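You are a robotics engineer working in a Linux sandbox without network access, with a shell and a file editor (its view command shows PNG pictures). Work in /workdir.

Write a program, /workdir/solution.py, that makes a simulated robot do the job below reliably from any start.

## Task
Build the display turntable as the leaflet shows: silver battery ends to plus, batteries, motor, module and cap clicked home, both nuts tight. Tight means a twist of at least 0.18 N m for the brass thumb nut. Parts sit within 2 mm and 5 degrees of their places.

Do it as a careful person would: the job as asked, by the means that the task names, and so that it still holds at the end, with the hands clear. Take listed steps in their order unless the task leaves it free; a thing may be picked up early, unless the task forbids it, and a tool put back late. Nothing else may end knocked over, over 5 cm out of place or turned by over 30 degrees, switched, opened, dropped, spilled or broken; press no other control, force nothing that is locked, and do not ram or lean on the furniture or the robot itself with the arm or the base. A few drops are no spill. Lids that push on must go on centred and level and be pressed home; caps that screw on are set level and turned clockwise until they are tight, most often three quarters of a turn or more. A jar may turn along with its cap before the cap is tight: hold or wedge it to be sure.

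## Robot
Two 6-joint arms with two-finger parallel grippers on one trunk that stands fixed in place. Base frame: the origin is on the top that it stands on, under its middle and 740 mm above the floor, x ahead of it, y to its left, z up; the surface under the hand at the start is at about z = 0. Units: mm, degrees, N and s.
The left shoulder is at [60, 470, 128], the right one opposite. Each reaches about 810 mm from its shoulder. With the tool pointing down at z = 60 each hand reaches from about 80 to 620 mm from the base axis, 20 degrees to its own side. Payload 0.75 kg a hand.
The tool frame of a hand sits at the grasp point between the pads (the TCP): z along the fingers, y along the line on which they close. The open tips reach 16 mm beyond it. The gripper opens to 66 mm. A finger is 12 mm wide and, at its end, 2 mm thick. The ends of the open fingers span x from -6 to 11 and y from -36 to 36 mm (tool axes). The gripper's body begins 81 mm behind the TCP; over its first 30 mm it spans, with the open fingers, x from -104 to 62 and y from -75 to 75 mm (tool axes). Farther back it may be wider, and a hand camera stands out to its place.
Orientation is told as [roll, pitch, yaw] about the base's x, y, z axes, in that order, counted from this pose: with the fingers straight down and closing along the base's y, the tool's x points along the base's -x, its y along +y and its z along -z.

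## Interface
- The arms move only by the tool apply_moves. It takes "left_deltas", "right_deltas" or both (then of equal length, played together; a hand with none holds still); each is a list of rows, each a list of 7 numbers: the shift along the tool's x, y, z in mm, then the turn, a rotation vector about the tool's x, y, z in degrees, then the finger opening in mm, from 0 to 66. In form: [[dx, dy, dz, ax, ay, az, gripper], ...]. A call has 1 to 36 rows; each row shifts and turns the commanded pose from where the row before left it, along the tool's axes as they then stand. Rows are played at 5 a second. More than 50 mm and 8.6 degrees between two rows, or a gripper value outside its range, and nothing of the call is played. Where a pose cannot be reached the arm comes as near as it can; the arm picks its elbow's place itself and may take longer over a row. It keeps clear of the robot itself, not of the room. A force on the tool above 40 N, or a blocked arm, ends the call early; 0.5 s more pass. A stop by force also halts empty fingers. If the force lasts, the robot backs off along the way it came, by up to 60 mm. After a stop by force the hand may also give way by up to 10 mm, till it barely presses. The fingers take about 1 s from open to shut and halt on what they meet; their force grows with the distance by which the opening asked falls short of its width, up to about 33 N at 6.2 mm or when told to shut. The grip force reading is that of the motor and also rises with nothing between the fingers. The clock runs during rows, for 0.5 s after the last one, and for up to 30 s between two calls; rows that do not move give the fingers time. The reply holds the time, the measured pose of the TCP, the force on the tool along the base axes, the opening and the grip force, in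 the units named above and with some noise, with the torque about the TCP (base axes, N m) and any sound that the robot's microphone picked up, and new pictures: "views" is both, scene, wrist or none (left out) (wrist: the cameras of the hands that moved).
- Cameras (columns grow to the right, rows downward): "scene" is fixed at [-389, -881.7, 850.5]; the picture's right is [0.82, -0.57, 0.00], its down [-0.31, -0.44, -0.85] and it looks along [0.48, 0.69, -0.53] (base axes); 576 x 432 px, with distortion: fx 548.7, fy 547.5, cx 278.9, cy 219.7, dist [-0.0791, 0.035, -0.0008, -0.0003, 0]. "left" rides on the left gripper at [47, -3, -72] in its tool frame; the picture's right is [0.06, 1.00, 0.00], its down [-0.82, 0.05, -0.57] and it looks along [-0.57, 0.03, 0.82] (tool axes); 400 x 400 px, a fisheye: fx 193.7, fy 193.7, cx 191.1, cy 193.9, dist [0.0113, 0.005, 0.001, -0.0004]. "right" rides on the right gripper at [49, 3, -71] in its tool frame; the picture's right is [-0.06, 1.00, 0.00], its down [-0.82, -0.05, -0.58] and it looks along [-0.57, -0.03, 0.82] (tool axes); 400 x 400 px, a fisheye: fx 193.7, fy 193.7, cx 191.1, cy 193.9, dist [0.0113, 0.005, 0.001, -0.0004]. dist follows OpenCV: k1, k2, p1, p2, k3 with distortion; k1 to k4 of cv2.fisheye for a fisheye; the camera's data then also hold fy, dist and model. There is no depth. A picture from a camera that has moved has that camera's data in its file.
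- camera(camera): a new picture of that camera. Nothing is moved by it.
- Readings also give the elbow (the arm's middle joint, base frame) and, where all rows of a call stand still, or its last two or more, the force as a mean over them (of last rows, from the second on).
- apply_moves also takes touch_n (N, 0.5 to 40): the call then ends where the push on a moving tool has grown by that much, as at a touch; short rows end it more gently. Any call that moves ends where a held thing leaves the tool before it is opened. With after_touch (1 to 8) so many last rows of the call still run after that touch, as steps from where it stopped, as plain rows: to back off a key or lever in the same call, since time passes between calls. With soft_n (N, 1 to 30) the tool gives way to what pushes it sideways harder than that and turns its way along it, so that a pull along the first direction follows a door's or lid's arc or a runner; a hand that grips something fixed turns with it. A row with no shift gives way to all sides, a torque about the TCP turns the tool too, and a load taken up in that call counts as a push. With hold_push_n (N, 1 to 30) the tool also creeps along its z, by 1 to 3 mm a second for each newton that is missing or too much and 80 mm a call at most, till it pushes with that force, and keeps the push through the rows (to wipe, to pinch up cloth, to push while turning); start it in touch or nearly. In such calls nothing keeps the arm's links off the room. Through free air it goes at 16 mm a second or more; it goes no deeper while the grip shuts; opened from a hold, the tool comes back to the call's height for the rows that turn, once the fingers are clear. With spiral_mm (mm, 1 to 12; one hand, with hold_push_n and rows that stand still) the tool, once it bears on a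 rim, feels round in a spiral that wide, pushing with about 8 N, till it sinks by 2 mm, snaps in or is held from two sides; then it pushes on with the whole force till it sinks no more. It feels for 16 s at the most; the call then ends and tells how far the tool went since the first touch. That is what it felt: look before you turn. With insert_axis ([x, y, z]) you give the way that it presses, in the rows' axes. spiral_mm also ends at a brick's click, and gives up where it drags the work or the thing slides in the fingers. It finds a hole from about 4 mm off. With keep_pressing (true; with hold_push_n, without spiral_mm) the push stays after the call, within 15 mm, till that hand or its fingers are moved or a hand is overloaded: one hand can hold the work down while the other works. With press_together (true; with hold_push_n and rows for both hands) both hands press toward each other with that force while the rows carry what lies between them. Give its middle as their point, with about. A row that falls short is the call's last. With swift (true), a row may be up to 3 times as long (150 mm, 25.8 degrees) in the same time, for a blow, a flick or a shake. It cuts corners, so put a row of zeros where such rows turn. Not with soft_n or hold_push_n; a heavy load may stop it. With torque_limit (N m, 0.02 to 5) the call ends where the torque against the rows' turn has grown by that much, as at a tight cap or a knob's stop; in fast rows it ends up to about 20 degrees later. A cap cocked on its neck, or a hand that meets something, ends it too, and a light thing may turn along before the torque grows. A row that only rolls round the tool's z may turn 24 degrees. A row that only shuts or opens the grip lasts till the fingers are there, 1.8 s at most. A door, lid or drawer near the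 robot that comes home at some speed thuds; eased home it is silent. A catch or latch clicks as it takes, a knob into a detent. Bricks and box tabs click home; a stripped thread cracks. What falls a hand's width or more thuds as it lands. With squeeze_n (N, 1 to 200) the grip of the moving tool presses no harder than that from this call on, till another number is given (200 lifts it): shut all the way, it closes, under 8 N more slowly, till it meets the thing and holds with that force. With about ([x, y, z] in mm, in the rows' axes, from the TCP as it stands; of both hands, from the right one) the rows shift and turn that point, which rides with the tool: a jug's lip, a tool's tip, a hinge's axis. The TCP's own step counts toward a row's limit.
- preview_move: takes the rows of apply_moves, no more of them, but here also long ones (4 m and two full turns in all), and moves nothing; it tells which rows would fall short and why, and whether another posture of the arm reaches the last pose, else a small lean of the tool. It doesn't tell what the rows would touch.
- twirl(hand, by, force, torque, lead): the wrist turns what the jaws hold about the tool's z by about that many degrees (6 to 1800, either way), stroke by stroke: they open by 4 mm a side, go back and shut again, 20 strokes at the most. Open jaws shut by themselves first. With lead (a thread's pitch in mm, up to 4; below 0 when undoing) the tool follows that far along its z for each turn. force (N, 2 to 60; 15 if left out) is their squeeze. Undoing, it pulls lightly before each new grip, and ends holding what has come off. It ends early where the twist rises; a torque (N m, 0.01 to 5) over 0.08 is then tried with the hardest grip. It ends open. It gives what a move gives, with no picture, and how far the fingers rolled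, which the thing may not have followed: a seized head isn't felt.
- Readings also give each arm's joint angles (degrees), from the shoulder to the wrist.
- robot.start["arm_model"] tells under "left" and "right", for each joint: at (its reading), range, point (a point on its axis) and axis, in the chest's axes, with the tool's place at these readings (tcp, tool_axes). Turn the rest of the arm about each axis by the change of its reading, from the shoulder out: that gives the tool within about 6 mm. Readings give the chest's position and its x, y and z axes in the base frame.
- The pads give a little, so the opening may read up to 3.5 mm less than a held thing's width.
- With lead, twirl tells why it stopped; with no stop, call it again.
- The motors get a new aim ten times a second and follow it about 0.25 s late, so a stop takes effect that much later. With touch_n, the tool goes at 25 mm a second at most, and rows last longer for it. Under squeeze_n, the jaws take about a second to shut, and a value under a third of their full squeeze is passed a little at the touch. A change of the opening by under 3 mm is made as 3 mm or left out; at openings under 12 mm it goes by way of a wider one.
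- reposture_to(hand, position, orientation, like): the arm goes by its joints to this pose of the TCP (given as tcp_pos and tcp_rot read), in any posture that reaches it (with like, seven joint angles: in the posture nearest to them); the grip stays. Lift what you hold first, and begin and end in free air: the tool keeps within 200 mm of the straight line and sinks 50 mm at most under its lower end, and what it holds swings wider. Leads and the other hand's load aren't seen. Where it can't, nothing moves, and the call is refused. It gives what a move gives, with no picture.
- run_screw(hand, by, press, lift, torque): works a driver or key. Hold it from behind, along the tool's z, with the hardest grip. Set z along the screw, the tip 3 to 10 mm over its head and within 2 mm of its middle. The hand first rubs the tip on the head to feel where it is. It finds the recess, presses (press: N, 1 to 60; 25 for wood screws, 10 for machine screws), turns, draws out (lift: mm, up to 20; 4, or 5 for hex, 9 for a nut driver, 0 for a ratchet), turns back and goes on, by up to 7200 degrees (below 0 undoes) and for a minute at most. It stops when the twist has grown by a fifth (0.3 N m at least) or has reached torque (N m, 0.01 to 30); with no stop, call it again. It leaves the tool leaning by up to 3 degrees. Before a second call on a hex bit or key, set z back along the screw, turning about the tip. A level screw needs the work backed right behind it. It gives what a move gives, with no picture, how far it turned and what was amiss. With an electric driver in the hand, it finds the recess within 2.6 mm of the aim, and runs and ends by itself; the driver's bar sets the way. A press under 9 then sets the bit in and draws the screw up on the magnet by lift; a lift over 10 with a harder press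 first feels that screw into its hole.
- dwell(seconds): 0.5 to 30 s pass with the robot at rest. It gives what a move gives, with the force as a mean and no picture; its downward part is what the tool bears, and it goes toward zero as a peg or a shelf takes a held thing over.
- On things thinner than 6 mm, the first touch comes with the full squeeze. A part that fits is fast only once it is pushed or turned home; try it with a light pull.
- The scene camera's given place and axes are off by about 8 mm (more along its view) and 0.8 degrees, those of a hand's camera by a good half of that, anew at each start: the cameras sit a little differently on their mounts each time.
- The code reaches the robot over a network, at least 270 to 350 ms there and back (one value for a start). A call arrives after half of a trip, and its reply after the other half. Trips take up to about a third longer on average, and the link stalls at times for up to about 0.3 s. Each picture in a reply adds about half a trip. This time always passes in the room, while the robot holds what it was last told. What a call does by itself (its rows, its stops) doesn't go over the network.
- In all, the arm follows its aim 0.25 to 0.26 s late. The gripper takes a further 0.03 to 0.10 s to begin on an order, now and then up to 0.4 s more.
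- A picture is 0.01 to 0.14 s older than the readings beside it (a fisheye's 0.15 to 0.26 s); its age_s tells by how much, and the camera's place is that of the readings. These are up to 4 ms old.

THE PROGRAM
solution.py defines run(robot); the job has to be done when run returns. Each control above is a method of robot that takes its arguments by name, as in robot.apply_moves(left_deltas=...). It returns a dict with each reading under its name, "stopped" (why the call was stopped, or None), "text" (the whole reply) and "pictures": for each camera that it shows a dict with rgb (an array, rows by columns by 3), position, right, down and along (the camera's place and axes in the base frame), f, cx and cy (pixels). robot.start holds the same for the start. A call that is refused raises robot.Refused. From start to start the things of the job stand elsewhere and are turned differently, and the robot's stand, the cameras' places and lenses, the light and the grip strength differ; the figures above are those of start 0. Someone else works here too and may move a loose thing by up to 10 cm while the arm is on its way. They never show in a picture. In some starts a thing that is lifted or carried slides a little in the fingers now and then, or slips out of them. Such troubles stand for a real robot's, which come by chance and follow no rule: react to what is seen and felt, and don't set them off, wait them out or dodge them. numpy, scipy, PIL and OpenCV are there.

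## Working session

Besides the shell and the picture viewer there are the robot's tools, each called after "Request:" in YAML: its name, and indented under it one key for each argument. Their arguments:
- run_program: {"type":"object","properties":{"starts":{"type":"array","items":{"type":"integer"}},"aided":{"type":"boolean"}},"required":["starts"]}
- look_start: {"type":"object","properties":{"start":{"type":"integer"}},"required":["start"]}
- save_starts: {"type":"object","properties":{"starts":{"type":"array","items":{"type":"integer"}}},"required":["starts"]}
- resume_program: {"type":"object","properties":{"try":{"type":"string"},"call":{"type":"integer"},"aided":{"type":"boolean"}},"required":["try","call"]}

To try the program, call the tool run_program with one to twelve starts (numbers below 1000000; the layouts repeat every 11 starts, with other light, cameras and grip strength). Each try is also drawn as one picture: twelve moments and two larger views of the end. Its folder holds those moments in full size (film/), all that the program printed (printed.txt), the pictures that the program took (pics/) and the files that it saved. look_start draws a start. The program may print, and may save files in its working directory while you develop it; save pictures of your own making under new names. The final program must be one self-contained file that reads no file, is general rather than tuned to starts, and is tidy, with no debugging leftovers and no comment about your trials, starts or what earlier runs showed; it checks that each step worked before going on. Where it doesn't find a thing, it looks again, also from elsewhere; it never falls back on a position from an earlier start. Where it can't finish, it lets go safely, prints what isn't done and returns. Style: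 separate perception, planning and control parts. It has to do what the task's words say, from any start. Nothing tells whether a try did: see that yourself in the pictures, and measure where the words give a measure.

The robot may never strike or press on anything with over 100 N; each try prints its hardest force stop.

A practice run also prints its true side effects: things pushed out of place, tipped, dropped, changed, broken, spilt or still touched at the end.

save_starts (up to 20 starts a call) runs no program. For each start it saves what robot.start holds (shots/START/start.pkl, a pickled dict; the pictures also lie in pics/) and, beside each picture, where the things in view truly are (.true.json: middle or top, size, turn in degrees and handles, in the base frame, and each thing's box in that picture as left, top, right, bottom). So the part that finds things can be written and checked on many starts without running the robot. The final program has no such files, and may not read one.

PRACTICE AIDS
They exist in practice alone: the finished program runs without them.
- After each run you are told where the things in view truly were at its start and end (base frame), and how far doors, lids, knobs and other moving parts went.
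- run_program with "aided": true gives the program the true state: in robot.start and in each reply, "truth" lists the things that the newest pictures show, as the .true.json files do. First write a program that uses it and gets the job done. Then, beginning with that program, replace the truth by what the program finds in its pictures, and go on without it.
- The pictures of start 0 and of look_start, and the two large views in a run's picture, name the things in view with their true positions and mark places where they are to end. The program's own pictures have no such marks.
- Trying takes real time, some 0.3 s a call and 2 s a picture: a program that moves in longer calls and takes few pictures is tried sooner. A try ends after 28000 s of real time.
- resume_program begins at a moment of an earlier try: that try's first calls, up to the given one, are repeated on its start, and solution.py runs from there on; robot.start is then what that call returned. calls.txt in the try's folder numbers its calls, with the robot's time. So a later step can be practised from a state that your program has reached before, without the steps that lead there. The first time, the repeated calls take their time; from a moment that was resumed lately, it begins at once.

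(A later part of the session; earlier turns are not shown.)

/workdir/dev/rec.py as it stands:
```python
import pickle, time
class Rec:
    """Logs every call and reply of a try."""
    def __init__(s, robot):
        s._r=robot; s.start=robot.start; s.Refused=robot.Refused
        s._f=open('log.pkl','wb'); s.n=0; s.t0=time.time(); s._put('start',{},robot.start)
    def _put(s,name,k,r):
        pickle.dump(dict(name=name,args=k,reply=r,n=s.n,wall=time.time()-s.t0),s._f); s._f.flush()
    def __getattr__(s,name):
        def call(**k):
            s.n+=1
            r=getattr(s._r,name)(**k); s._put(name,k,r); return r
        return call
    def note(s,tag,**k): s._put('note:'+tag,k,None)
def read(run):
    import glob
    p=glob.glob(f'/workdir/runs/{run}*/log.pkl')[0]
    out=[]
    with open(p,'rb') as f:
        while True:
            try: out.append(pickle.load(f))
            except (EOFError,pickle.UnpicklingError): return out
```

```bash
cd /workdir; cat src/70_builder.py
```

```text
class Handler:
    """Picks parts up, brings them to places and lets them go."""

    # Where to try, in mm from the aim, when a part does not go on.
    PECKS = [0 * X, 0 * X, *(1.6 * circle(6)[[0, 3, 1, 4, 2, 5]])]
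    FEELING, PUSHING, PRESSING = 3.0, 25.0, 33.0  # N

    def __init__(self, crew, scout):
        self.crew, self.scout = crew, scout
        self.origin = None  # where the last part was picked up

    @property
    def workplace(self):
        return self.crew.workplace

    def pick(self, arm, part, grip):
        kind, workplace = part.kind, self.workplace
        workplace.mishaps.append(part.pose @ grip)
        hover = within_reach(workplace, arm, moved(part.pose @ grip, 45 * Z))
        opening = widest_opening(workplace, hover, kind, (30, 20, 14, 9), part)
        self._follow_part(part, self.crew.travel(arm, hover, opening, look=True))
        goal = part.pose @ grip
        arm.go(moved(goal, 20 * Z), widest_opening(workplace, goal, kind, (16, 12, 9), part), stride=14)
        arm.approach(goal, PAD, (14, 8, 3, 0))
        self._follow_part(part, arm.look())
        goal = part.pose @ grip
        miss = carry(inverse(arm.hand) @ goal, PAD) - PAD
        log("  miss", miss, arm.force)
        if abs(miss[2]) > 3.5:
            raise Trouble(f"the fingers do not get down to the {kind.name}")
        if abs(miss[0]) > 1.5 or abs(miss[1]) > 2.5:
            arm.steer(goal, PAD, 0 * Z, by_wrist=True)
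        before = inverse(arm.hand) @ part.pose
        opening = arm.opening
        arm.set_opening(0)
        picture = arm.look()
        log("  closed", arm.width, arm.squeeze, arm.force)
        if not -3.5 < arm.width - kind.width < 1.5:
            arm.set_opening(opening)
            raise Trouble(f"the fingers missed the {kind.name}")
        workplace.forget(part)
        arm.load, arm.grasp, self.origin = kind, squared_up(kind, before), part.pose
        self.check_load(arm, picture)
        arm.grasp = arm.held
        self.check_load(arm, arm.rise(30, look=True))
        workplace.mishaps.pop()

    @staticmethod
    def _follow_part(part, picture):
        seen = track(part, picture)
        if seen is None:
            raise Trouble(f"the {part.kind.name} has moved")
        part.pose = seen

    @staticmethod
    def check_load(arm, picture):
        """Makes sure that the part is still in the hand, and finds how it sits there."""
        if arm.has_lost_load():
            raise Trouble(f"the {arm.load.name} has slipped out")
        arm.held, has_slid = find_in_hand(arm.load, arm.grasp, picture)
        if has_slid:
            log("  SLID")
            arm.grasp = arm.held

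    def bring(self, arm, target, symmetry, height):
        """Takes the load to some height over a target; returns the turn of the target it chose."""
        kind = arm.load
        hands = [turned @ inverse(arm.held) for turned in turns_of(target, symmetry)]
        goal = easiest(self.workplace, arm, hands, kind.width + 4, slack=2.0)[1]
        if goal is None:
            raise Trouble(f"the {kind.name} cannot be put there as it is held")
        target = goal @ arm.held
        picture = self.crew.travel(arm, within_reach(self.workplace, arm, moved(goal, height * Z)), look=True)
        self.check_load(arm, picture)
        return target, picture

    def put_down(self, arm, spot):
        """Stands the load on a free spot."""
        target, _ = self.bring(arm, spot, 1 if spot is self.origin else 24, 32)
        arm.approach(target @ inverse(arm.held), arm.held[:3, 3], (25, 18, 13, 9, 6))
        self.let_down(arm)

    def let_down(self, arm):
        """Lowers the load where it is till something bears it, and lets it go."""
        kind, place = arm.load, arm.hand @ arm.held
        floor = self.workplace.floor(place[:3, 3])
        arm.heard = ""
        arm.lower(moved(arm.hand, (floor - place[2, 3]) * Z), arm.held[:3, 3], self.FEELING, enough=-6)
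        place = arm.hand @ arm.held
        self.release(arm)
        self.workplace.note([Part(kind, shift(*place[:2, 3], floor) @ spin(heading(place[:3, 0])))])

    def release(self, arm):
        opening = widest_opening(self.workplace, arm.hand, arm.load, (16, 12, 9, 6))
        arm.load = None
        arm.relax()
        arm.set_opening(opening)
        arm.rise(30)

    def insert(self, arm, seat, standing_off=0.0):
        """Puts the load into its seat on the chassis, or on it if it stands off by so much.

        Returns the turn of the seat that it chose.
        """
        kind, workplace = arm.load, self.workplace
        target, picture = self.bring(arm, workplace.chassis @ seat, kind.symmetry,
                                     kind.guide + (32 if kind.radius > 50 else 24))
        seat = inverse(workplace.chassis) @ target
        for peck in self.PECKS:
            self.scout.check_chassis([picture], [(kind.shape, arm.hand @ arm.held)])
            with suppress(Stopped):
                if self._enter(arm, moved(workplace.chassis @ seat, peck), standing_off):
                    self.release(arm)
                    return seat
            height = arm.height_over(target @ inverse(arm.held), arm.held[:3, 3])
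            picture = arm.rise(max(kind.guide + 24 - height, 2), look=True)
            self.check_load(arm, picture)
        raise Trouble(f"the {kind.name} does not go into its place")

    def _enter(self, arm, target, standing_off):
        """Lets the load down on a target, and pushes it if it has to click; tells whether it went on."""
        kind = arm.load
        arm.approach(target @ inverse(arm.held), arm.held[:3, 3], kind.guide + np.array((20, 15, 11)))
        self.check_load(arm, arm.look())
        goal, point = target @ inverse(arm.held), arm.held[:3, 3]
        arm.approach(goal, point, kind.guide + np.array((8.5, 6.5, 4.5, 3, 1.5)))
        log("  at", carry(arm.hand, point) - carry(goal, point))
        arm.heard = ""
        height = arm.lower(goal, point, self.FEELING, -3 if kind.clicks else standing_off - 2)
        log("  down", height, arm.heard)
        if arm.has_lost_load() or height > (kind.guide - 1.5 if kind.clicks else standing_off + 2.5):
            return False
        if kind.clicks:
            self._push(arm, goal, point, self.PUSHING)
        return True

    @staticmethod
    def _push(arm, goal, point, force):
        """Pushes down till something clicks or that force is reached."""
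        with suppress(Stopped):
            arm.lower(goal, point, force, -4)
        log("  pushed", carry(arm.hand, point) - carry(goal, point), arm.force, arm.heard)

    def press_home(self, arm, kind, seat):
        """Presses a part that stands in its seat with the shut fingertips."""
        crown = self.workplace.chassis @ seat @ shift(*kind.crown)
        hands = [turned @ spin(90) @ pitch(lean) @ pose(POINTING_DOWN) @ shift(*-Fingers.TIP)
                 for turned in turns_of(crown, kind.grip_turns) for lean in LEANS[:5]]
        goal = easiest(self.workplace, arm, hands, 0, slack=2.0)[1]
        if goal is None:
            raise Trouble(f"the {kind.name} cannot be pressed")
        self.crew.travel(arm, within_reach(self.workplace, arm, moved(goal, (kind.guide + 24) * Z)), 0)
        arm.approach(goal, Fingers.TIP, kind.guide + np.array((17, 11, 6, 3, 1)))
        arm.heard = ""
        self._push(arm, goal, Fingers.TIP, self.PRESSING)
        height = arm.height_over(goal, Fingers.TIP)
        arm.relax()
        arm.rise(25)
        if "snap" not in arm.heard and height > 1.5:
            raise Trouble(f"the {kind.name} does not click home")


class NutDriver:
    """Turns a thumb nut down its stud with the wrist, and tight."""

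    STROKE = 300.0       # degrees
    SINKS = 0.8          # mm a stroke
    START = 6.0          # mm over the plate, where the thread takes the nut
    TIGHT = 0.31         # N m as read; a third of it is the wrist's own friction
    AMPLE = 0.36
    GRIP = np.array([0.0, 0.0, Fingers.TIP_Z + NUT.tips])  # the nut's underside, from the tool

    def __init__(self, crew, scout, seat):
        self.crew, self.scout, self.seat = crew, scout, seat
        self.arm = crew.nearest(self.foot)

    @property
    def foot(self):
        return carry(self.crew.workplace.chassis, self.seat[:3, 3])

    def drive(self):
        self.run_down(np.clip(self.height(), 0.3, self.START))
        twist = self.tighten()
        if self.height() > 2.5 or twist < self.TIGHT:
            raise Trouble("the nut is not tight")
        return True

    def height(self):
        """How far the nut stands over the plate."""
        error = self.scout.seat_error(self.arm, NUT, self.seat, play=self.START)
        if error is None:
            raise Trouble("the nut is not to be seen on its stud")
        return error[2]

    def hand_at(self, height, roll):
        return aimed(self.arm, self.foot + height * Z, self.GRIP, roll)

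    def come_down(self, height, roll):
        arm, goal = self.arm, self.hand_at(height, roll)
        hover = within_reach(self.crew.workplace, arm, moved(goal, 26 * Z))
        self.crew.travel(arm, hover, NUT.width + 14)
        arm.approach(goal, self.GRIP, (16, 12, 7, 2))

    def grip(self, height):
        arm = self.arm
        arm.settle(self.hand_at(height, roll_of(arm, arm.hand)), self.GRIP)
        arm.set_opening(0)
        if not -3.5 < arm.width - NUT.width < 1.5:
            self.let_go()
            raise Trouble("the fingers missed the nut")
        arm.play([arm.joints + arm.sag + arm.bearing_down(5, self.GRIP)])

    def let_go(self):
        self.arm.play([self.arm.joints + self.arm.sag], NUT.width + 9, still=2)

    def run_down(self, height):
        """Turns the nut till it meets resistance."""
        arm = self.arm
        self.come_down(height, self.STROKE / 2)
        for _ in range(12):
            self.grip(height)
            arm.roll(self.STROKE, rate=23 if height > 2 else 12, torque_limit=0.08)
            snug = bool(arm.reply["stopped"])
            log("  stroke", height, carry(arm.hand, self.GRIP) - self.foot, arm.joints[5], arm.torque[2], arm.width, snug)
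            self.let_go()
            if snug:
                return arm.rise(20)
            height = max(height - self.SINKS, 0.3)
            arm.roll(-self.STROKE)
        arm.rise(20)
        raise Trouble("the nut does not run down its thread")

    def tighten(self):
        """Short twists, since the hand rolls off a nut that no longer turns; returns the hardest."""
        arm, hardest = self.arm, 0.0
        self.come_down(0.3, 30)
        for _ in range(4):
            self.grip(0.3)
            for _ in range(3):
                arm.roll(5, rate=3, still=0)
                log("  twist", arm.torque[2], (arm.aim - arm.joints) @ arm.chain.clockwise, carry(arm.hand, self.GRIP) - self.foot, arm.width)
                hardest = max(hardest, arm.torque[2])
            self.let_go()
            if hardest > self.AMPLE:
                break
        arm.rise(20)
        return hardest


class Builder:
    """Works through the leaflet, step by step."""

    def __init__(self, robot):
        self.crew = Crew(robot)
        self.scout = Scout(self.crew)
        self.handler = Handler(self.crew, self.scout)
        self.steps = list(LEAFLET)
        self.surveys = 0

    @property
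    def workplace(self):
        return self.crew.workplace

    def build(self):
        self.scout.get_bearings()
        self.scout.survey()
        while self.steps:
            self.install(*self.steps[0])
            self.steps.pop(0)

    def install(self, kind, seat):
        if kind is PLATTER:
            seat = seat @ self.persist(self.scout.square_turn, 3)
        arm, seat = self.persist(lambda: self.deliver(kind, seat), 10)
        if kind.clicks and "snap" not in arm.heard:
            self.persist(lambda: self.handler.press_home(arm, kind, seat) or True, 3)
        if kind is NUT:
            self.persist(NutDriver(self.crew, self.scout, seat).drive, 3)
        else:
            error = self.scout.seat_error(arm, kind, seat)
            if error is None or length(error[:3]) > 2.5 or length(error[3:]) > 6:
                log("NOT SEATED?")
        self.workplace.built.append(Part(kind, self.workplace.chassis @ seat))
        self.workplace.loose = [part for part in self.workplace.loose if self.workplace.needed(part.kind)]

    def persist(self, action, attempts):
        """Repeats an action till it returns a result."""
        last = None
        for _ in range(attempts):
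            try:
                result = action()
                if result is not None:
                    return result
            except Trouble as trouble:
                print(f"Trying again: {trouble}.")
                log("TROUBLE", trouble)
                last = trouble
                self.empty_hands()
        raise last or Trouble("a part does not get nearer to its seat")

    def deliver(self, kind, seat):
        """Takes a part toward its seat; once it is there, returns the arm and the seat's turn."""
        arm, part = self.choose(kind, seat)
        part = self.scout.inspect(arm, part)
        way = plan_delivery(self.workplace, arm, self.crew.arms, part, self.workplace.chassis @ seat)
        log("PLAN", kind.name, arm.side, way.cost, way.grip is not None and angle_between(way.grip[:3, 2], -Z), way.stopover is not None and way.stopover[:3, 3])
        if way.grip is None:
            raise Trouble(f"no way to grip the {kind.name} is free")
        self.handler.pick(arm, part, way.grip)
        if way.stopover is not None:
            return self.handler.put_down(arm, way.stopover)
        return arm, self.handler.insert(arm, seat, NutDriver.START if kind is NUT else 0.0)

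    def choose(self, kind, seat):
        """The arm and the part that suit a step best."""
        for _ in range(2):
            if not self.workplace.candidates(kind):
                self.surveys += 1
                self.scout.survey(stagger=(0.0, 1.0, -1.0, 0.5)[self.surveys % 4])
        pairs = [(arm, part) for part in self.workplace.candidates(kind) for arm in self.crew.arms]
        if not pairs:
            raise Trouble(f"no {kind.name} is to be seen")
        target = self.workplace.chassis @ seat

        def cost(pair):
            arm, part = pair
            direct = plan_carry(self.workplace, arm, part, target, kind.symmetry, 2 * RELAY_COST).cost
            return min(direct, RELAY_COST + 1 + length(part.position - arm.chain.shoulder) / 200)

        return min(pairs, key=cost)

    def empty_hands(self):
        """After a trouble: puts down a part that is still held, and notes where a lost one fell."""
        for arm in self.crew.arms:
            spots = free_spots(self.workplace, Part(arm.load, arm.hand), [arm])[:3] if arm.load else []
            for spot in [*spots, self.handler.origin]:
                if arm.load and not arm.has_lost_load():
                    with suppress(Trouble):
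                        self.handler.put_down(arm, spot)
            if arm.has_lost_load():
                below = (arm.hand @ arm.grasp)[:3, 3] * (X + Y)
                self.workplace.loose.append(Part(arm.load, shift(*below[:2], self.workplace.floor(below))))
                log("LOST", arm.load.name, arm.hand[:3, 3], carry(inverse(self.workplace.chassis), below))
                arm.load = None
            elif arm.load:
                self.handler.let_down(arm)

    def withdraw(self):
        with suppress(Trouble):
            self.empty_hands()
        for arm in self.crew.arms:
            with suppress(Trouble):
                self.crew.park(arm)


def run(robot):
    builder = Builder(robot)
    try:
        builder.build()
    except (Trouble, robot.Refused) as trouble:
        print(f"Stopped: {trouble}.")
        print("Not done:", ", ".join(kind.name for kind, _ in builder.steps))
    if builder.workplace:
        builder.withdraw()
```

```bash
cd /workdir; cat src/40_planning.py src/60_crew.py
```

```text
# =====================================================================================
# Planning
# =====================================================================================

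PAD = Fingers.PAD
LEANS = (0, 7, -7, 14, -14, 21, -21, 28, -28, 36, -36, 45, -45, 55, -55)
HAND_BODY = np.array([(x, y, -78.0) for x in np.linspace(-104, 66, 11) for y in np.linspace(-75, 75, 9)]
                     + [(x, y, z) for x in (-104, 80) for y in (-75, 0, 75) for z in (-115, -170)]
                     + [(x, y, -62.0) for x in (35, 50, 65) for y in (-18, 0, 18)])
RELAY_COST = 5.0


@lru_cache
def hand_points(opening):
    """Points on the hand, and the room that each needs."""
    points = np.vstack([Fingers(opening).surface(), HAND_BODY])
    return points, np.clip(1.0 + 0.07 * (Fingers.TIP_Z - points[:, 2]), 1.0, 8.0)


def hand_clearance(workplace, hand, opening, but=None):
    points, room = hand_points(round(opening))
    return float((workplace.distance(carry(hand, points), but) - room).min())


def widest_opening(workplace, hand, kind, margins, but=None):
    """A part's width with the first of these margins that leaves the fingers clear."""
    openings = [min(kind.width + margin, 66) for margin in margins]
    return next((opening for opening in openings if hand_clearance(workplace, hand, opening, but) > 2.5),
                openings[-1])


def elbow_room(workplace, arm, joints):
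    return workplace.from_wall(arm.chain.elbow_corners(joints)).min() - 14


def posture(workplace, arm, hand):
    """The joint angles for a pose, or None if it is out of reach or the elbow has no room."""
    joints = arm.solve(hand)
    return joints if joints is not None and elbow_room(workplace, arm, joints) > 0 else None


def outward(arm, point):
    return unit((point - arm.chain.shoulder) * (X + Y))


def roll_of(arm, hand):
    """How far a hand is turned from the arm's own direction."""
    return wrap(heading(np.cross(hand[:3, 1], Z)) - heading(outward(arm, hand[:3, 3])))


def aimed(arm, point, offset, roll, lean=(0, 0, 0)):
    """The pose of a hand that points down, rolled and leant, with a point at that offset from it."""
    rotation = turn(lean) @ turn(Z * (heading(outward(arm, point)) + roll)) @ POINTING_DOWN
    return pose(rotation, point - rotation @ offset)


def rest_pose(arm):
    return pose(POINTING_DOWN, arm.chain.shoulder + (280, -30 * np.sign(arm.chain.shoulder[1]), 92))


def viewpoint(workplace, arm, point, offset, roll, lean=(0, 0, 0)):
    """A clear pose that is as near as can be to the aimed one, or None."""
    changes = itertools.product((0, 8, -8, 16, -16, 24, -24, 32, 40), (0, 30, -30), (0, 25, 50))
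    for tip, swing, back in sorted(changes, key=lambda c: abs(c[0]) + 0.5 * abs(c[1]) + 0.6 * c[2]):
        hand = aimed(arm, point, offset + back * Z, roll + swing, lean + tip * np.cross(outward(arm, point), Z))
        if (arm.chain.stretch(hand) < 0.97 and hand_clearance(workplace, hand, 66) > 10
                and posture(workplace, arm, hand) is not None and not arm.meets_own_body(hand)):
            return hand
    return None


def survey_points(workplace, stagger):
    """Points of the bench to look at, in rows across the mat."""
    points = []
    for row, y in enumerate(np.arange(-400, 560, 180) + 90 * stagger):
        xs = np.array([-170, -10, 140]) + 45 * stagger
        points += [carry(workplace.mat, (x, y, BOARD_TOP)) for x in xs[::(-1) ** row]
                   if abs(y) > 130 or x < -80]
    return points


def grip_of(kind, yaw, lean):
    """The hand's pose in a part's frame."""
    height = kind.tips + 7 * abs(np.sin(lean * RAD)) + (Fingers.TIP_Z - PAD[2]) * np.cos(lean * RAD)
    return spin(yaw) @ shift(0, 0, height) @ pitch(lean) @ pose(POINTING_DOWN) @ shift(*-PAD)


def strain(arm, hand):
    """A quick measure of how awkward a pose is for an arm."""
    stretch = arm.chain.stretch(moved(hand, 20 * Z))
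    if stretch > 0.988:
        return np.inf
    roll = roll_of(arm, hand)
    return ((max(stretch - 0.92, 0) / 0.04) ** 2 + (angle_between(hand[:3, 2], -Z) / 16) ** 2
            + (roll / 150) ** 2 + (max(abs(roll) - 140, 0) / 15) ** 2)


def crowding(workplace, arm, hand, opening, but=None, slack=0.0):
    """A measure of how near the hand comes to other things; infinite if it cannot be there."""
    raised = moved(hand, 15 * Z)
    clearance = hand_clearance(workplace, hand, opening, but)
    if (clearance < -slack or posture(workplace, arm, raised) is None or arm.solve(hand) is None
            or any(arm.meets_own_body(moved(hand, up * Z)) for up in (0, 22, 45))):
        return np.inf
    above = hand_clearance(workplace, raised, opening, but)
    mishaps = sum(abs(gap(hand, other)).max() < 12 for other in workplace.mishaps)
    return 3 * max(1 - clearance / 2, 0) ** 2 + 6 * max(1 - above / 10, 0) ** 2 + 2 * mishaps


def easiest(workplace, arm, hands, opening, but=None, slack=0.0):
    """The cost of the best of these poses of the hand, and that pose or None."""
    best = np.inf, None
    for cost, hand in sorted(((strain(arm, hand), hand) for hand in hands), key=lambda item: item[0]):
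        if cost >= best[0]:
            break
        cost += crowding(workplace, arm, hand, opening, but, slack)
        if cost < best[0]:
            best = cost, hand
    return best


def turns_of(target, symmetry):
    return [target @ spin(k * 360 / symmetry) for k in range(symmetry)]


@dataclass
class Carry:
    """A way to take a part somewhere: to its seat or, for another grip, to a stopover."""
    cost: float = np.inf
    grip: np.ndarray = None
    stopover: np.ndarray = None


def plan_carry(workplace, arm, part, target, symmetry, bound=np.inf, but=None):
    """The grip with which an arm best takes a part to a target pose or a symmetric one."""
    kind, best, but = part.kind, Carry(bound), but or part
    yaws = np.arange(kind.grip_turns) * 360 / kind.grip_turns
    options = []
    for lean in LEANS:
        for first in yaws[yaws < 360 / symmetry]:
            grips = [grip_of(kind, yaw, lean) for yaw in yaws[(yaws - first) % (360 / symmetry) == 0]]
            ends = ([part.pose @ grip for grip in grips],
                    [turned @ grips[0] for turned in turns_of(target, symmetry)])
            least = sum(min(strain(arm, hand) for hand in hands) for hands in ends)
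            options.append((least + (lean / 20) ** 2, lean, ends))
    for least, lean, (takes, puts) in sorted(options, key=lambda option: option[0]):
        if least >= best.cost:
            break
        taking, hand = easiest(workplace, arm, takes, kind.width + 9, but)
        if taking < best.cost:
            cost = taking + easiest(workplace, arm, puts, kind.width + 6, but)[0] + (lean / 20) ** 2
            if cost < best.cost:
                best = Carry(cost, inverse(part.pose) @ hand)
    return best if best.grip is not None else Carry()


def free_spots(workplace, part, arms):
    """Level places before the robot with room for a part; those that suit these arms come first."""
    radius, spots = max(part.kind.radius, 16), []
    disc = np.vstack([share * radius * circle(16) for share in (0.3, 0.65, 1)])
    for x, y in itertools.product(np.arange(115, 480, 12), np.arange(-120, 121, 15)):
        floors = workplace.floor((x, y, 0) + (radius + 6) * circle(16))
        spot = np.array([x, y, floors[0]])
        cost = sum(strain(arm, aimed(arm, spot, 20 * Z, 0)) for arm in arms)
        if np.ptp(floors) == 0 and cost < np.inf and workplace.could_lie_at(spot + radius * X):
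            room = workplace.room(spot + disc + 6 * Z, part).min()
            if room > 7:
                spots.append((cost + 3 * (1 - room / 40) ** 2 + (max(170 - x, 0) / 60) ** 2, spot))
    chosen = []
    for _, spot in sorted(spots, key=lambda item: item[0]):
        if all(length(spot - other) > 30 for other in chosen):
            chosen.append(spot)
    return [shift(*spot) for spot in chosen]


def plan_delivery(workplace, arm, arms, part, target):
    """How an arm best starts a part on its way to a target, straight or by way of a stopover."""
    symmetry = part.kind.symmetry
    best = plan_carry(workplace, arm, part, target, symmetry)
    for second in arms:
        for spot in free_spots(workplace, part, {arm, second})[:3] if best.cost > RELAY_COST + 1 else ():
            bound = best.cost - RELAY_COST
            last = plan_carry(workplace, second, Part(part.kind, spot), target, symmetry, bound, part)
            if last.cost < bound:
                first = plan_carry(workplace, arm, part, spot, 24, bound - last.cost)
                if first.cost < np.inf:
                    best = Carry(first.cost + last.cost + RELAY_COST, first.grip, spot)
    return best


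def within_reach(workplace, arm, hand):
    """That pose, or else the nearest one toward or away from the shoulder that the arm can take."""
    away = outward(arm, hand[:3, 3])
    for _ in range(60):
        if arm.chain.stretch(hand) > 0.985:
            hand = moved(hand, -4 * away)
        elif arm.chain.stretch(hand) < 0.75 and posture(workplace, arm, hand) is None:
            hand = moved(hand, 8 * away)
        else:
            break
    return hand


def loaded_clearance(workplace, arm, hand, opening):
    """How clear of everything a hand and what it holds would be at that pose."""
    if arm.load is None:
        return hand_clearance(workplace, hand, opening)
    skin = carry(hand @ arm.held, arm.load.shape.skin)
    return min(hand_clearance(workplace, hand, arm.width), workplace.distance(skin).min())


def plan_travel(workplace, arm, goal, opening):
    """Joint angles along the lowest way to a pose that keeps the hand and its load clear."""
    start = arm.hand
    needed = min(loaded_clearance(workplace, arm, end, opening) for end in (start, goal)) - 1
    best = -np.inf, None
    low, high = sorted((start[2, 3], goal[2, 3]))
    for height in [low, *(high + np.arange(0, 180, 20))]:
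        stops = [within_reach(workplace, arm, moved(end, (height - end[2, 3]) * Z))
                 for end in (start, goal) if height > end[2, 3] + 3] + [goal]
        way = arm.route(stops)
        if way is None:
            continue
        margin = np.inf
        for joints in way:
            hand = arm.calibration.hand(joints)
            aside = min(length((hand - end)[:2, 3]) + length(gap(hand, end)[3:]) for end in (start, goal))
            margin = min(margin, elbow_room(workplace, arm, joints) + 4,
                         loaded_clearance(workplace, arm, hand, opening) - min(needed + 0.5 * aside, 22))
        if margin >= 0:
            return way
        best = max(best, (margin, way), key=lambda item: item[0])
    log("  tight travel", best[0])
    if best[0] < -12:
        raise Trouble(f"the {arm.side} arm finds no clear way to {goal[:3, 3].round()}")
    return best[1]
class Crew:
    """Both arms in the workplace: one works while the other keeps out of its way."""

    def __init__(self, robot):
        self.arms = [Arm(robot, side) for side in ("left", "right")]
        self.workplace = None

    def nearest(self, point):
        return min(self.arms, key=lambda arm: length(point - arm.chain.shoulder))

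    def get_clear(self, arm, opening):
        """Lifts a hand till it is in free air, with its fingers as they are and at that opening."""
        widest = max(opening, arm.width)
        heights = np.arange(0, 121, 15)
        height = next((up for up in heights if loaded_clearance(
            self.workplace, arm, moved(arm.hand, up * Z), widest) > (4 if arm.knows_aim else 15)), heights[-1])
        if height:
            arm.rise(height)
        if not arm.knows_aim:
            arm.reposture(arm.aim)

    def move(self, arm, goal, opening=None, look=False):
        opening = arm.opening if opening is None else opening
        self.get_clear(arm, opening)
        return arm.follow(plan_travel(self.workplace, arm, goal, opening), opening, look)

    def park(self, arm):
        if length((arm.hand - rest_pose(arm))[:3, 3]) > 50:
            self.move(arm, rest_pose(arm))

    def travel(self, arm, goal, opening=None, look=False):
        for other in self.arms:
            if other is not arm:
                self.park(other)
        return self.move(arm, goal, opening, look)

    def view(self, arm, point, offset, roll, lean=(0, 0, 0)):
        """A list with a picture of a point, or an empty one if the arm cannot get there."""
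        hand = viewpoint(self.workplace, arm, point, np.array(offset, float), roll, np.array(lean, float))
        try:
            return [] if hand is None else [self.travel(arm, hand, 66, look=True)]
        except Trouble as trouble:
            log("  no view", trouble)
            return []

    def close_views(self, arm, point, large=False):
        """Pictures of a point from two sides."""
        roll = np.clip(roll_of(arm, arm.hand), -90, 90)
        offsets = [(30, 0, 120), (30, 0, 95)] if large else [(0, 0, 70), (10, 0, 55)]
        pictures = self.view(arm, point, offsets[0], roll)
        for side in (-np.copysign(1, roll), np.copysign(1, roll)):
            if len(pictures) < 2:
                pictures += self.view(arm, point, offsets[1], roll + 85 * side)
        if not pictures:
            raise Trouble(f"the {arm.side} arm gets no view of {point.round()}")
        return pictures


class Scout:
    """Takes the cameras round the workplace and keeps the knowledge of it up to date."""

    # Views of the chassis that tell most about an arm: roll, distance and lean.
    CALIBRATION_VIEWS = [(0, 150, (0, 0, 0)), (70, 140, (0, 0, 0)), (140, 140, (0, 0, 0)),
                         (30, 170, (0, 14, 0)), (0, 130, (20, 0, 0)), (0, 130, (-20, 0, 0)),
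                         (-30, 120, (0, -24, 0)), (-70, 140, (0, 0, 0)), (-140, 140, (0, 0, 0))]

    def __init__(self, crew):
        self.crew = crew

    @property
    def workplace(self):
        return self.crew.workplace

    def get_bearings(self):
        """Calibrates both arms on the chassis and gives them one frame."""
        left, right = self.crew.arms
        for arm in (left, right):
            self._learn_fingers(arm, arm.picture())
            arm.reposture(arm.solve(rest_pose(arm)))
        for arm in (right, left):
            self._calibrate(arm)
        right.chain.relocate(left.calibration.chassis @ inverse(right.calibration.chassis))

    @staticmethod
    def _learn_fingers(arm, picture):
        fit = find_fingers(picture)
        if fit:
            arm.calibration.add_fingers(picture, fit)
            arm.calibration.solve()

    def _calibrate(self, arm):
        calibration, side = arm.calibration, np.sign(arm.chain.shoulder[1])
        self._learn_fingers(arm, arm.play([], 66, still=3, look=True))
        for x, y in ((340, 90), (330, 20), (260, 60), (400, 160), (260, 160)):
            hand = aimed(arm, np.array([x, y * side, BOARD_TOP]), (35, 0, 200), 25 * side)
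            while arm.chain.stretch(hand) > 0.97:
                hand = moved(hand, -10 * outward(arm, hand[:3, 3]))
            picture = arm.go(hand, look=True)
            fit = search_chassis(picture, chassis_guesses(picture))
            if fit:
                break
        else:
            raise Trouble(f"the {arm.side} hand's camera does not find the chassis")
        calibration.add_chassis(picture, fit)
        calibration.solve()
        for roll, distance, lean in self.CALIBRATION_VIEWS:
            self.crew.workplace = Workplace(calibration.chassis)
            for picture in self.crew.view(arm, carry(calibration.chassis, DECK * Z), (35, 0, distance), roll, lean):
                if not calibration.finger_views:
                    self._learn_fingers(arm, picture)
                    picture.locate(calibration)
                fit = (search_chassis(picture, [calibration.chassis])
                       or search_chassis(picture, chassis_guesses(picture)))
                if fit:
                    calibration.add_chassis(picture, fit)
                    calibration.solve()
        log("calibrated", arm.side, calibration.values, len(calibration.chassis_views), len(calibration.finger_views))
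        if len(calibration.chassis_views) < 4 or not calibration.finger_views:
            raise Trouble(f"the {arm.side} arm could not be calibrated")
        self.crew.workplace = Workplace(calibration.chassis)
        if arm.side == "right":
            self.crew.park(arm)

    def survey(self, stagger=0.0):
        """Looks over the whole bench for the parts that are still needed."""
        points, pictures = survey_points(self.workplace, stagger), []
        for arm in self.crew.arms:
            share = [point for point in points if self.crew.nearest(point) is arm]
            for point in share[::1 if arm.side == "left" else -1]:
                pictures += self.crew.view(arm, point, (20, 0, 155), 60 * stagger)
        self.workplace.loose = []
        self.workplace.note(take_stock(self.workplace, pictures, [kind for kind, _ in LEAFLET]))
        log("SURVEY", len(pictures), [(p.kind.name, p.position.round().tolist(), round(p.score, 2)) for p in self.workplace.loose])

    def look_around(self, kind, point):
        """Searches the surroundings of a point for a kind of part."""
        arm, pictures = self.crew.nearest(point), []
        for roll, offset in ((-110, (-10, 0, 125)), (0, (-10, 0, 125)), (110, (-10, 0, 125))):
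            pictures += self.crew.view(arm, point, offset, roll)
        self.workplace.note(take_stock(self.workplace, pictures, [kind]))

    def inspect(self, arm, part):
        """Takes a close look at a part and its neighbours; returns the part as it is now."""
        kind, spot = part.kind, part.middle
        pictures = self.crew.close_views(arm, part.position + kind.height * Z, kind.radius > 50)
        kinds = {other.kind for other in self.workplace.loose if length(other.middle - spot) < 220}
        found = take_stock(self.workplace, pictures, kinds, spot)
        log("  inspect", arm.side, [(p.kind.name, p.position.round(1).tolist(), round(tilt_of(p.pose)), round(p.score, 2)) for p in found])
        self.workplace.forget(part)
        self.workplace.note(found)
        same = [other for other in found if other.kind is kind and length(other.middle - spot) < 30]
        if not same:
            if not any(other.kind is kind or other.overlaps(part) for other in found) and part.score > 0.45:
                self.look_around(kind, spot)
            raise Trouble(f"the {kind.name} is not where it was seen")
        return max(same, key=lambda other: other.score)

    def check_chassis(self, pictures, hiders=()):
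        """Follows small shifts of the chassis; tells whether the pictures show it."""
        chassis = refit_chassis(self.workplace, pictures, hiders)
        if chassis is not None:
            self.workplace.move_chassis(chassis)
        return chassis is not None

    def seat_error(self, arm, kind, seat, play=0.0):
        """The six-vector by which a part is off its seat, or None if a close look does not show it there.

        `play` is how far over the seat it may stand.
        """
        top = carry(self.workplace.chassis @ seat, kind.height * Z)
        pictures = self.crew.close_views(arm, top, kind.radius > 50)
        self.check_chassis(pictures, [(kind.shape, self.workplace.chassis @ seat)])
        fit = max((find_in_seat(self.workplace, kind, seat @ shift(0, 0, up), pictures)
                   for up in np.arange(0, play + 1, 3)), key=lambda fit: fit.score)
        return gap(self.workplace.chassis @ seat, fit.pose) if fit.score > 0.3 else None

    def square_turn(self):
        """How the square that takes the platter is turned on the chassis."""
        gear = next(part for part in self.workplace.built if part.kind is RED)
        top = carry(gear.pose, 48 * Z)
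        pictures = self.crew.close_views(self.crew.nearest(top), top)
        self.check_chassis(pictures)
        return spin(heading((inverse(self.workplace.chassis) @ find_square(gear.pose, pictures))[:3, 0]))
```

```bash
cd /workdir; cat src/25_workplace.py src/35_finding.py; cat dev/m_full.py; cat dev/s.sh; cat dev/ed.py
```

```text
MAT = Shape([box(BOARD_SIZE, 0, BOARD_TOP)])
LEAFLET_STAND = Shape([box((100, 440), -60, 330, (50, 0))])
STAND_PLACE = shift(170, 0, 0) @ pitch(31)  # from the mat's middle
WALL = 640.0                                # to the left of the mat's middle
MAST = Shape([rod(90, 0, 600)])
PEDESTAL = Shape([rod(206, 0, 80), rod(70, 80, 150)])
ROBOT_BODY = [(MAST, np.eye(4)), (PEDESTAL, shift(60, 470, 0)), (PEDESTAL, shift(60, -470, 0))]
GROUND_DOUBT = 2.5


@dataclass(eq=False)
class Part:
    kind: Kind
    pose: np.ndarray
    score: float = 1.0

    @property
    def position(self):
        return self.pose[:3, 3]

    @property
    def middle(self):
        return carry(self.pose, self.kind.patch_middle)

    def overlaps(self, other):
        return length((self.middle - other.middle)[:2]) < max(self.kind.patch, other.kind.patch, 9) + 3


class Workplace:
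    """Where everything is, as last seen."""

    def __init__(self, chassis):
        self.chassis = self.mat = chassis
        self.loose, self.built = [], []
        self.mishaps = []  # poses of a hand at which a grip has failed

    def move_chassis(self, chassis):
        for part in self.built:
            part.pose = chassis @ inverse(self.chassis) @ part.pose
        self.chassis = chassis

    def note(self, parts):
        """Takes in new sightings, in place of what was thought to lie there."""
        self.loose = [old for old in self.loose if not any(map(old.overlaps, parts))] + parts

    def forget(self, part):
        self.loose = [other for other in self.loose if other is not part]

    def needed(self, kind):
        """How many parts of a kind are still to be fitted."""
        return sum(k is kind for k, _ in LEAFLET) - sum(part.kind is kind for part in self.built)

    def candidates(self, kind):
        """The best sightings of a kind, as many as are needed."""
        parts = [part for part in self.loose if part.kind is kind]
        return sorted(parts, key=lambda part: -part.score)[:self.needed(kind)]

    def floor(self, points):
        on_mat = (abs(carry(inverse(self.mat), points)[..., :2]) < BOARD_SIZE / 2).all(-1)
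        return BOARD_TOP * on_mat

    def from_wall(self, points):
        return WALL - carry(inverse(self.mat), points)[..., 1]

    def could_lie_at(self, point):
        """Whether a point is on the open bench, off the leaflet and the robot's own feet."""
        x, y, _ = carry(inverse(self.mat), point)
        on_bench = 40 < point[0] and x < 330 and -560 < y < WALL - 15
        on_leaflet = x > 162 and abs(y) < 228
        on_robot = any(shape.distance(carry(inverse(frame), [point * (X + Y)])) < 4 for shape, frame in ROBOT_BODY)
        return on_bench and not on_leaflet and not on_robot

    def assembly(self):
        return [(CHASSIS, self.chassis)] + [(part.kind.shape, part.pose) for part in self.built]

    def furniture(self):
        return [(LEAFLET_STAND, self.mat @ STAND_PLACE), *ROBOT_BODY]

    def room(self, points, but=None):
        """How far each point is from the nearest thing, up to 40 mm."""
        distance = np.minimum(self.from_wall(points), 40.0)
        loose = [(part.kind.shape, part.pose) for part in self.loose if part is not but]
        for shape, frame in self.assembly() + self.furniture() + loose:
            local = carry(inverse(frame), points)
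            near = ((local > shape.skin.min(0) - 40) & (local < shape.skin.max(0) + 40)).all(1)
            if near.any():
                distance[near] = np.minimum(distance[near], shape.distance(local[near]))
        return distance

    def distance(self, points, but=None):
        """How far each point is from the nearest thing or the ground."""
        local = carry(inverse(self.mat), points) + GROUND_DOUBT * Z
        return np.minimum(self.room(points, but), np.minimum(local[:, 2], MAT.distance(local)))
# Large parts first, since they explain what would pass for small ones; look-alikes together.
SEARCH_ORDER = [(PLATTER,), (RED,), (BLUE,), (PLATE,), (WHITE,), (BATTERY,), (MODULE,),
                (YELLOW, NUT, MOTOR), (CAP, BALL)]
CLOSE_RANGE = 115.0


@dataclass
class Blob:
    """A patch of paint in a picture."""
    picture: Picture
    point: np.ndarray
    strength: float

    def at_height(self, height):
        eye = self.picture.eye
        return eye + (self.point - eye) * (height - eye[2]) / (self.point[2] - eye[2])

    def shows_any(self, things):
        """Whether the line of sight to the blob meets one of these things."""
        line = self.at_height(np.arange(-4.0, self.picture.eye[2], 2)[:, None])
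        return any(shape.distance(carry(inverse(frame), line)).min() < 3 for shape, frame in things)


def find_blobs(picture, kind, height=16.0):
    """Patches of the paint and the size that a kind of part has."""
    above = picture.eye[2] - height
    scale = max(above / 170, kind.patch / 9)
    points, pixels = picture.plan(picture.eye, [2.6 * above] * 2, height, scale)
    paint = picture.paint(kind.paint, pixels) * picture.shows(pixels)
    radius = kind.patch / scale
    inner = cv2.GaussianBlur(np.float32(paint), (0, 0), 0.5 * radius)
    around = [cv2.warpAffine(inner, np.c_[np.eye(2), 1.8 * radius * way[:2]], inner.shape[::-1])
              for way in circle(8)]
    strength = inner - np.max([a + b for a, b in zip(around[:4], around[4:])], 0) / 2
    peaks = (inner == cv2.dilate(inner, np.ones((2 * int(radius) + 1,) * 2))) & (strength > 0.25)
    return [Blob(picture, point, float(value)) for point, value in zip(points[peaks], strength[peaks])]


def likeness(kind, frame, picture, paints=None):
    """How well the picture shows a kind's paints where they would be: up to 1."""
    value = 1.0
    for paint in paints or kind.spots:
        pixels = picture.project(carry(frame, kind.spots[paint]))[None]
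        shown = picture.shows(pixels)
        share = picture.paint(paint, pixels)[shown].mean() if shown.any() else 0.25
        value *= 0.4 + 0.6 * min(share / 0.65, 1)
    return value


def doubt(kind, across, along, tilt, yaw):
    """The spread for a fit of a kind of part; turns that do not show get none."""
    return (across, across, along, 0.01 if kind in (BATTERY, BALL) else tilt,
            0.01 if kind is BALL else tilt, 0.01 if kind.symmetry == 24 else yaw)


def rest_poses(workplace, kind, blob, tumbled):
    """Poses in which a part may lie if that blob is its patch, each with how unsure it is.

    A part stands upright, leans on the mat's edge or, if it has tumbled, lies on its side.
    """
    patch = kind.patch_middle
    yaws = [0] if kind.is_round else range(0, 360, 24)

    def resting(rotation, floor):
        lowest = (kind.shape.skin @ rotation[2]).min() if rotation[2, 2] < 1 else 0
        return pose(rotation, blob.at_height(floor - lowest + rotation[2] @ patch) - rotation @ patch)

    local = carry(inverse(workplace.mat), blob.point)[:2]
    beyond = abs(local) - BOARD_SIZE / 2
    floors = [floor for floor, sign in ((BOARD_TOP, 1), (0.0, -1)) if sign * beyond.max() < 14]
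    if tumbled:
        return [(resting(turn(Z * yaw) @ turn(Y * 90), floor), (4, 4, 4, 10, 1, 0.01))
                for floor in floors for yaw in range(0, 360, 30)]
    poses = [(resting(turn(Z * yaw), floor), doubt(kind, 4, 1.5, 0.3, 12))
             for floor in floors for yaw in yaws]
    for axis in (0, 1):
        if -10 < beyond[axis] < kind.radius + 10 and beyond[1 - axis] < kind.radius and kind is not BALL:
            hinge = np.cross(Z, workplace.mat[:3, axis] * np.sign(local[axis]))
            steepest = min(np.arcsin(min(BOARD_TOP / (0.85 * kind.radius), 1)) / RAD, 52)
            for tilt in np.arange(steepest, 0.4 * steepest, -13):
                poses += [(resting(turn(hinge * tilt) @ turn(Z * yaw), 0.0), doubt(kind, 4, 2, 7, 12))
                          for yaw in yaws]
    return poses


def recognise(workplace, kind, blob, pictures, tumbled=False):
    """The part of that kind whose pose best explains a blob."""
    poses = rest_poses(workplace, kind, blob, tumbled)
    looks = [likeness(kind, guess, blob.picture) for guess, _ in poses]
    pixel = length(blob.point - blob.picture.eye) / blob.picture.focal[0]
    reaches = np.clip(np.array([4, 3, 2, 1.4, 1, 0.8]) * np.clip(kind.patch / 12 / pixel, 0.4, 1.6), 0.8, 7)
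    parts = []
    for (guess, spread), look in zip(poses, looks):
        if look > max(looks) - 0.25 or kind.is_round:
            fit = fit_shape(kind.shape, guess, pictures, spread, reaches)
            score = fit.score * max(likeness(kind, fit.pose, picture) for picture in pictures)
            score *= ramp(blob.strength, -0.1, 0.55) * (1 if tilt_of(guess) < 1 else 0.93)
            parts.append(Part(kind, fit.pose, score))
    return max(parts, key=lambda part: part.score)


def sight(workplace, kind, pictures, known, spot):
    """Parts of one kind that pictures seem to show, apart from the known things."""
    blobs = [blob for picture in pictures for blob in find_blobs(picture, kind)
             if workplace.could_lie_at(blob.point)
             and (spot is None or length((blob.point - spot)[:2]) < CLOSE_RANGE)]
    blobs.sort(key=lambda blob: -blob.strength / length(blob.point - blob.picture.eye))
    tried, parts = [], []
    for blob in blobs:
        again = sum(length(blob.point - point) < kind.patch + 6 for point in tried)
        if again < 2 and len(tried) < (20 if kind is BALL else 10) and not blob.shows_any(known):
            tried.append(blob.point)
            views = [blob.picture] if spot is None else pictures
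            parts.append(recognise(workplace, kind, blob, views))
            if parts[-1].score < 0.6 and kind is CAP:
                parts.append(recognise(workplace, kind, blob, views, tumbled=True))
    return [part for part in parts if part.score > kind.least_score]


def take_stock(workplace, pictures, kinds, spot=None):
    """The loose parts of these kinds that pictures show.

    Pictures that one arm took of one spot are used together; else each is judged by itself.
    """
    found, unjudged = [], list(SEARCH_ORDER)
    for group in SEARCH_ORDER:
        unjudged.remove(group)
        if set(group) & set(kinds):
            later = [kind for other in unjudged if set(other) & set(kinds) for kind in other]
            others = [part for part in workplace.loose if part.kind not in (*group, *later)]
            known = workplace.assembly() + workplace.furniture() + [
                (part.kind.shape, part.pose) for part in others + found]
            parts = [part for kind in group if workplace.needed(kind)
                     for part in sight(workplace, kind, pictures, known, spot)]
            for part in sorted(parts, key=lambda part: -part.score):
                if not any(part.overlaps(other) for other in found if other.kind in group):
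                    found.append(part)
    return found


def track(part, picture):
    """A part's pose in a newer picture, or None if it is no longer there."""
    fit = fit_shape(part.kind.shape, part.pose, [picture], doubt(part.kind, 2.5, 0.4, 0.6, 5))
    score = fit.score * likeness(part.kind, fit.pose, picture, [part.kind.paint])
    log("  track", gap(part.pose, fit.pose), fit.score, score, fit.points)
    return fit.pose if score > 0.3 and length(gap(part.pose, fit.pose)[:3]) < 4 else None


def squared_up(kind, held):
    """A part's pose in the hand once the closing jaws have brought it into line."""
    closing = held[1, :3]
    across = unit(closing * (Y if kind.grip_turns == 2 else X + Y))
    rotation = held[:3, :3] @ turn_between(across, closing)
    middle = carry(inverse(held), Fingers.PAD) * Z
    return pose(rotation, carry(held, middle) * (X + Z) - rotation @ middle)


def find_in_hand(kind, grasp, picture):
    """How a part sits between the jaws, and whether it has slid or swung from that grasp."""
    guess, pads = picture.hand @ grasp, picture.hand @ shift(*Fingers.PAD)
    firm = fit_shape(kind.shape, guess, [picture], (0.6, 0.3, 0.5, 0.5, 1, 1), (2, 1.4, 1, 0.8), pivot=pads)
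    starts = [picture.hand @ shift(x, 0, z) @ grasp for x, z in ((0, 0), (4, 0), (-4, 0), (0, 5))]
    slid = max((fit_shape(kind.shape, guess, [picture], (4, 0.4, 4, 1, 10, 3), (4, 3, 2, 1.4, 1, 0.8),
                          start=start, pivot=pads) for start in starts), key=lambda fit: fit.score)
    log("  inhand", *(f"{gap(pads, f.pose @ inverse(guess) @ pads)} {f.score:.2f}" for f in (firm, slid)), firm.points)
    has_slid = slid.score > max(firm.score + 0.08, 0.4)
    return inverse(picture.hand) @ (slid if has_slid else firm).pose, has_slid


def refit_chassis(workplace, pictures, hiders=()):
    """The chassis's pose in newer pictures, or None if they do not show it about where it was."""
    fit = fit_shape(CHASSIS, workplace.chassis, pictures, (2, 2, 0.3, 0.1, 0.1, 1),
                    hiders=[*workplace.assembly()[1:], *hiders])
    log("  chassis", gap(workplace.chassis, fit.pose), fit.score, fit.points)
    level = shift(*fit.pose[:3, 3]) @ spin(heading(fit.pose[:3, 0]))
    return level if fit.score > 0.4 and fit.points > 100 else None


def find_in_seat(workplace, kind, seat, pictures):
    """The fit of a part that should be in its seat."""
    place = workplace.chassis @ seat
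    fit = fit_shape(kind.shape, place, pictures, doubt(kind, 2, 2, 3, 4), hiders=workplace.assembly())
    log("  seated", gap(place, fit.pose), fit.score, max(likeness(kind, fit.pose, p) for p in pictures), fit.points)
    return fit


def find_square(red_gear, pictures):
    """How the square on the red gear's shaft is turned in the gear's frame."""
    fits = [fit_shape(SQUARE_SHAFT, red_gear @ spin(yaw), pictures, (1, 1, 1, 0.3, 0.3, 10), (2, 1.4, 1, 0.8))
            for yaw in range(0, 90, 15)]
    log("  square", [(round(f.score, 2), round(heading(f.pose[:3, 0]) % 90, 1)) for f in fits])
    return max(fits, key=lambda fit: fit.score).pose
from rec import Rec
import pickle, json, glob, time, traceback
WORDS={'battery':BATTERY,'module':MODULE,'motor':MOTOR,'white':WHITE,'yellow':YELLOW,'blue':BLUE,'red d':RED,'top plate':PLATE,'nut':NUT,'ball':BALL,'platter':PLATTER,'cap':CAP}
class Pk(pickle.Pickler):
    def persistent_id(s,o):
        if isinstance(o,Kind): return ('kind',o.name)
        if isinstance(o,Rec): return ('robot',)
        if isinstance(o,type) and o.__name__ in globals() and globals()[o.__name__] is o and o is not Rec and o.__module__==Kind.__module__: return ('class',o.__name__)
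    def reducer_override(s,o):
        if type(o).__module__==Kind.__module__ and not isinstance(o,type) and hasattr(o,'__dict__'):
            d={k:v for k,v in o.__dict__.items() if k not in('_slopes','clear')}|({'_slopes':{}} if isinstance(o,Picture) else {})
            return object.__new__,(type(o),),d
        return NotImplemented
def load(robot,run,tag):
    class U(pickle.Unpickler):
        def persistent_load(s,i): return robot if i[0]=='robot' else globals()[i[1]] if i[0]=='class' else [k for k in WORDS.values() if k.name==i[1]][0]
    return U(open(glob.glob(f'/workdir/runs/{run}*/state_{tag}.pkl')[0],'rb')).load()
_install=Builder.install; _run=run; T0=time.time()
WP=[None]
def install(self,kind,seat):
    WP[0]=self
    robot=self.crew.arms[0].robot; i=len(LEAFLET)-len(self.steps)
    with open(f'state_{i}.pkl','wb') as f: Pk(f).dump(self)
    log('STEP',i,kind.name,'call',robot.n,'sim',max(a.reply['time_s'] for a in self.crew.arms),'wall',time.time()-T0,'cpu',time.process_time())
    _install(self,kind,seat)
Builder.install=install
CAP_S=3800; CAP_T=9; TR=[0]; _eh=Builder.empty_hands
def eh(self): TR[0]+=1; _eh(self)
Builder.empty_hands=eh
_take=Arm.take; KNOWN=('stops so far','time_s','left_','right_','chest','left joints','right joints','pictures','truth')
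def take(self,reply):
    _take(self,reply)
    if reply['time_s']>CAP_S or TR[0]>CAP_T: raise RuntimeError('DEV CAP')
    x=[l for l in reply['text'].splitlines() if not l.startswith(KNOWN)]
    if x and x!=['heard: snap']: log('  !!',self.robot.n,x,self.hand[:3,3],self.width)
Arm.take=take
_check=Handler.check_load
def check_load(arm,picture):
    _check(arm,picture); k=arm.load; TT=arm.reply.get('truth') or []
    T=[t for t in TT if any(w in t['name'] and v is k for w,v in WORDS.items()) and abs(t['centre'][2]-arm.hand[2,3])<28 and length(np.subtract(t['centre'],arm.hand[:3,3]))<50]
    C=[t for t in TT if 'chassis' in t['name']]; e=''
    if T and C:
        w=WP[0].workplace; est=carry(inverse(w.chassis)@arm.hand@arm.held,(0,0,k.height/2)); tr=turn(Z*(-90-C[0]['yaw']))@(np.array(T[0]['centre'])-(*C[0]['centre'][:2],0))
        xa=unit((inverse(w.chassis)@arm.hand)[:3,0]*(X+Y)); d=est-tr
        if length(tr[:2])<110: e=f'ERR {arm.side} {k.name}| {d[0]:.2f} {d[1]:.2f} {d[2]:.2f} {d@xa:.2f} {d@np.cross(xa,Z):.2f}'
    log('    pic',arm.robot.n,'held',arm.held[:3,3],'tilt',tilt_of(arm.hand@arm.held),'w',arm.width,[(t['centre'],t['tilt']) for t in T],e)
Handler.check_load=staticmethod(check_load)
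RESUME=None
def run(robot):
    robot=Rec(robot)
    try:
        if RESUME:
            b=load(robot,*RESUME)
            while b.steps: b.install(*b.steps[0]); b.steps.pop(0)
            b.withdraw()
        else: _run(robot)
    except Exception: log(traceback.format_exc()); print(traceback.format_exc()[-150:])
    import resource; log('END',robot.n,time.time()-T0,'cpu',time.process_time(),'MB',resource.getrusage(0).ru_maxrss//1000)
#!/bin/bash
# summary of a run's out.txt: s.sh 032_start17 [from step]
f=$(ls -d /workdir/runs/$1*)/out.txt
awk -v s="${2:-0}" '/^STEP/{on=($2>=s)} on' $f | grep "STEP\|PLAN\|TROUBLE\|LOST\|SEATED\|SLID\|seated\|!!\|pushed\|down\|blocked\|stroke\|twist\|square\|tight\|no view\|END\|Error" | sed 's/np.float64//g' | cut -c1-${3:-130}
def sub(path, old, new, count=1):
    path='/workdir/src/'+path+'.py' if '/' not in path else path
    s=open(path).read()
    assert s.count(old)>=1, (path, old)
    assert count!=1 or s.count(old)==1, (path, old, s.count(old))
    open(path,'w').write(s.replace(old,new))
def block(path, start, end, new):
    """replaces from `start` up to (not including) `end`"""
    path='/workdir/src/'+path+'.py' if '/' not in path else path
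    s=open(path).read()
    assert s.count(start)==1, (start, s.count(start))
    i=s.index(start); j=len(s) if end is None else s.index(end,i+len(start))
    open(path,'w').write(s[:i]+new+s[j:])
```

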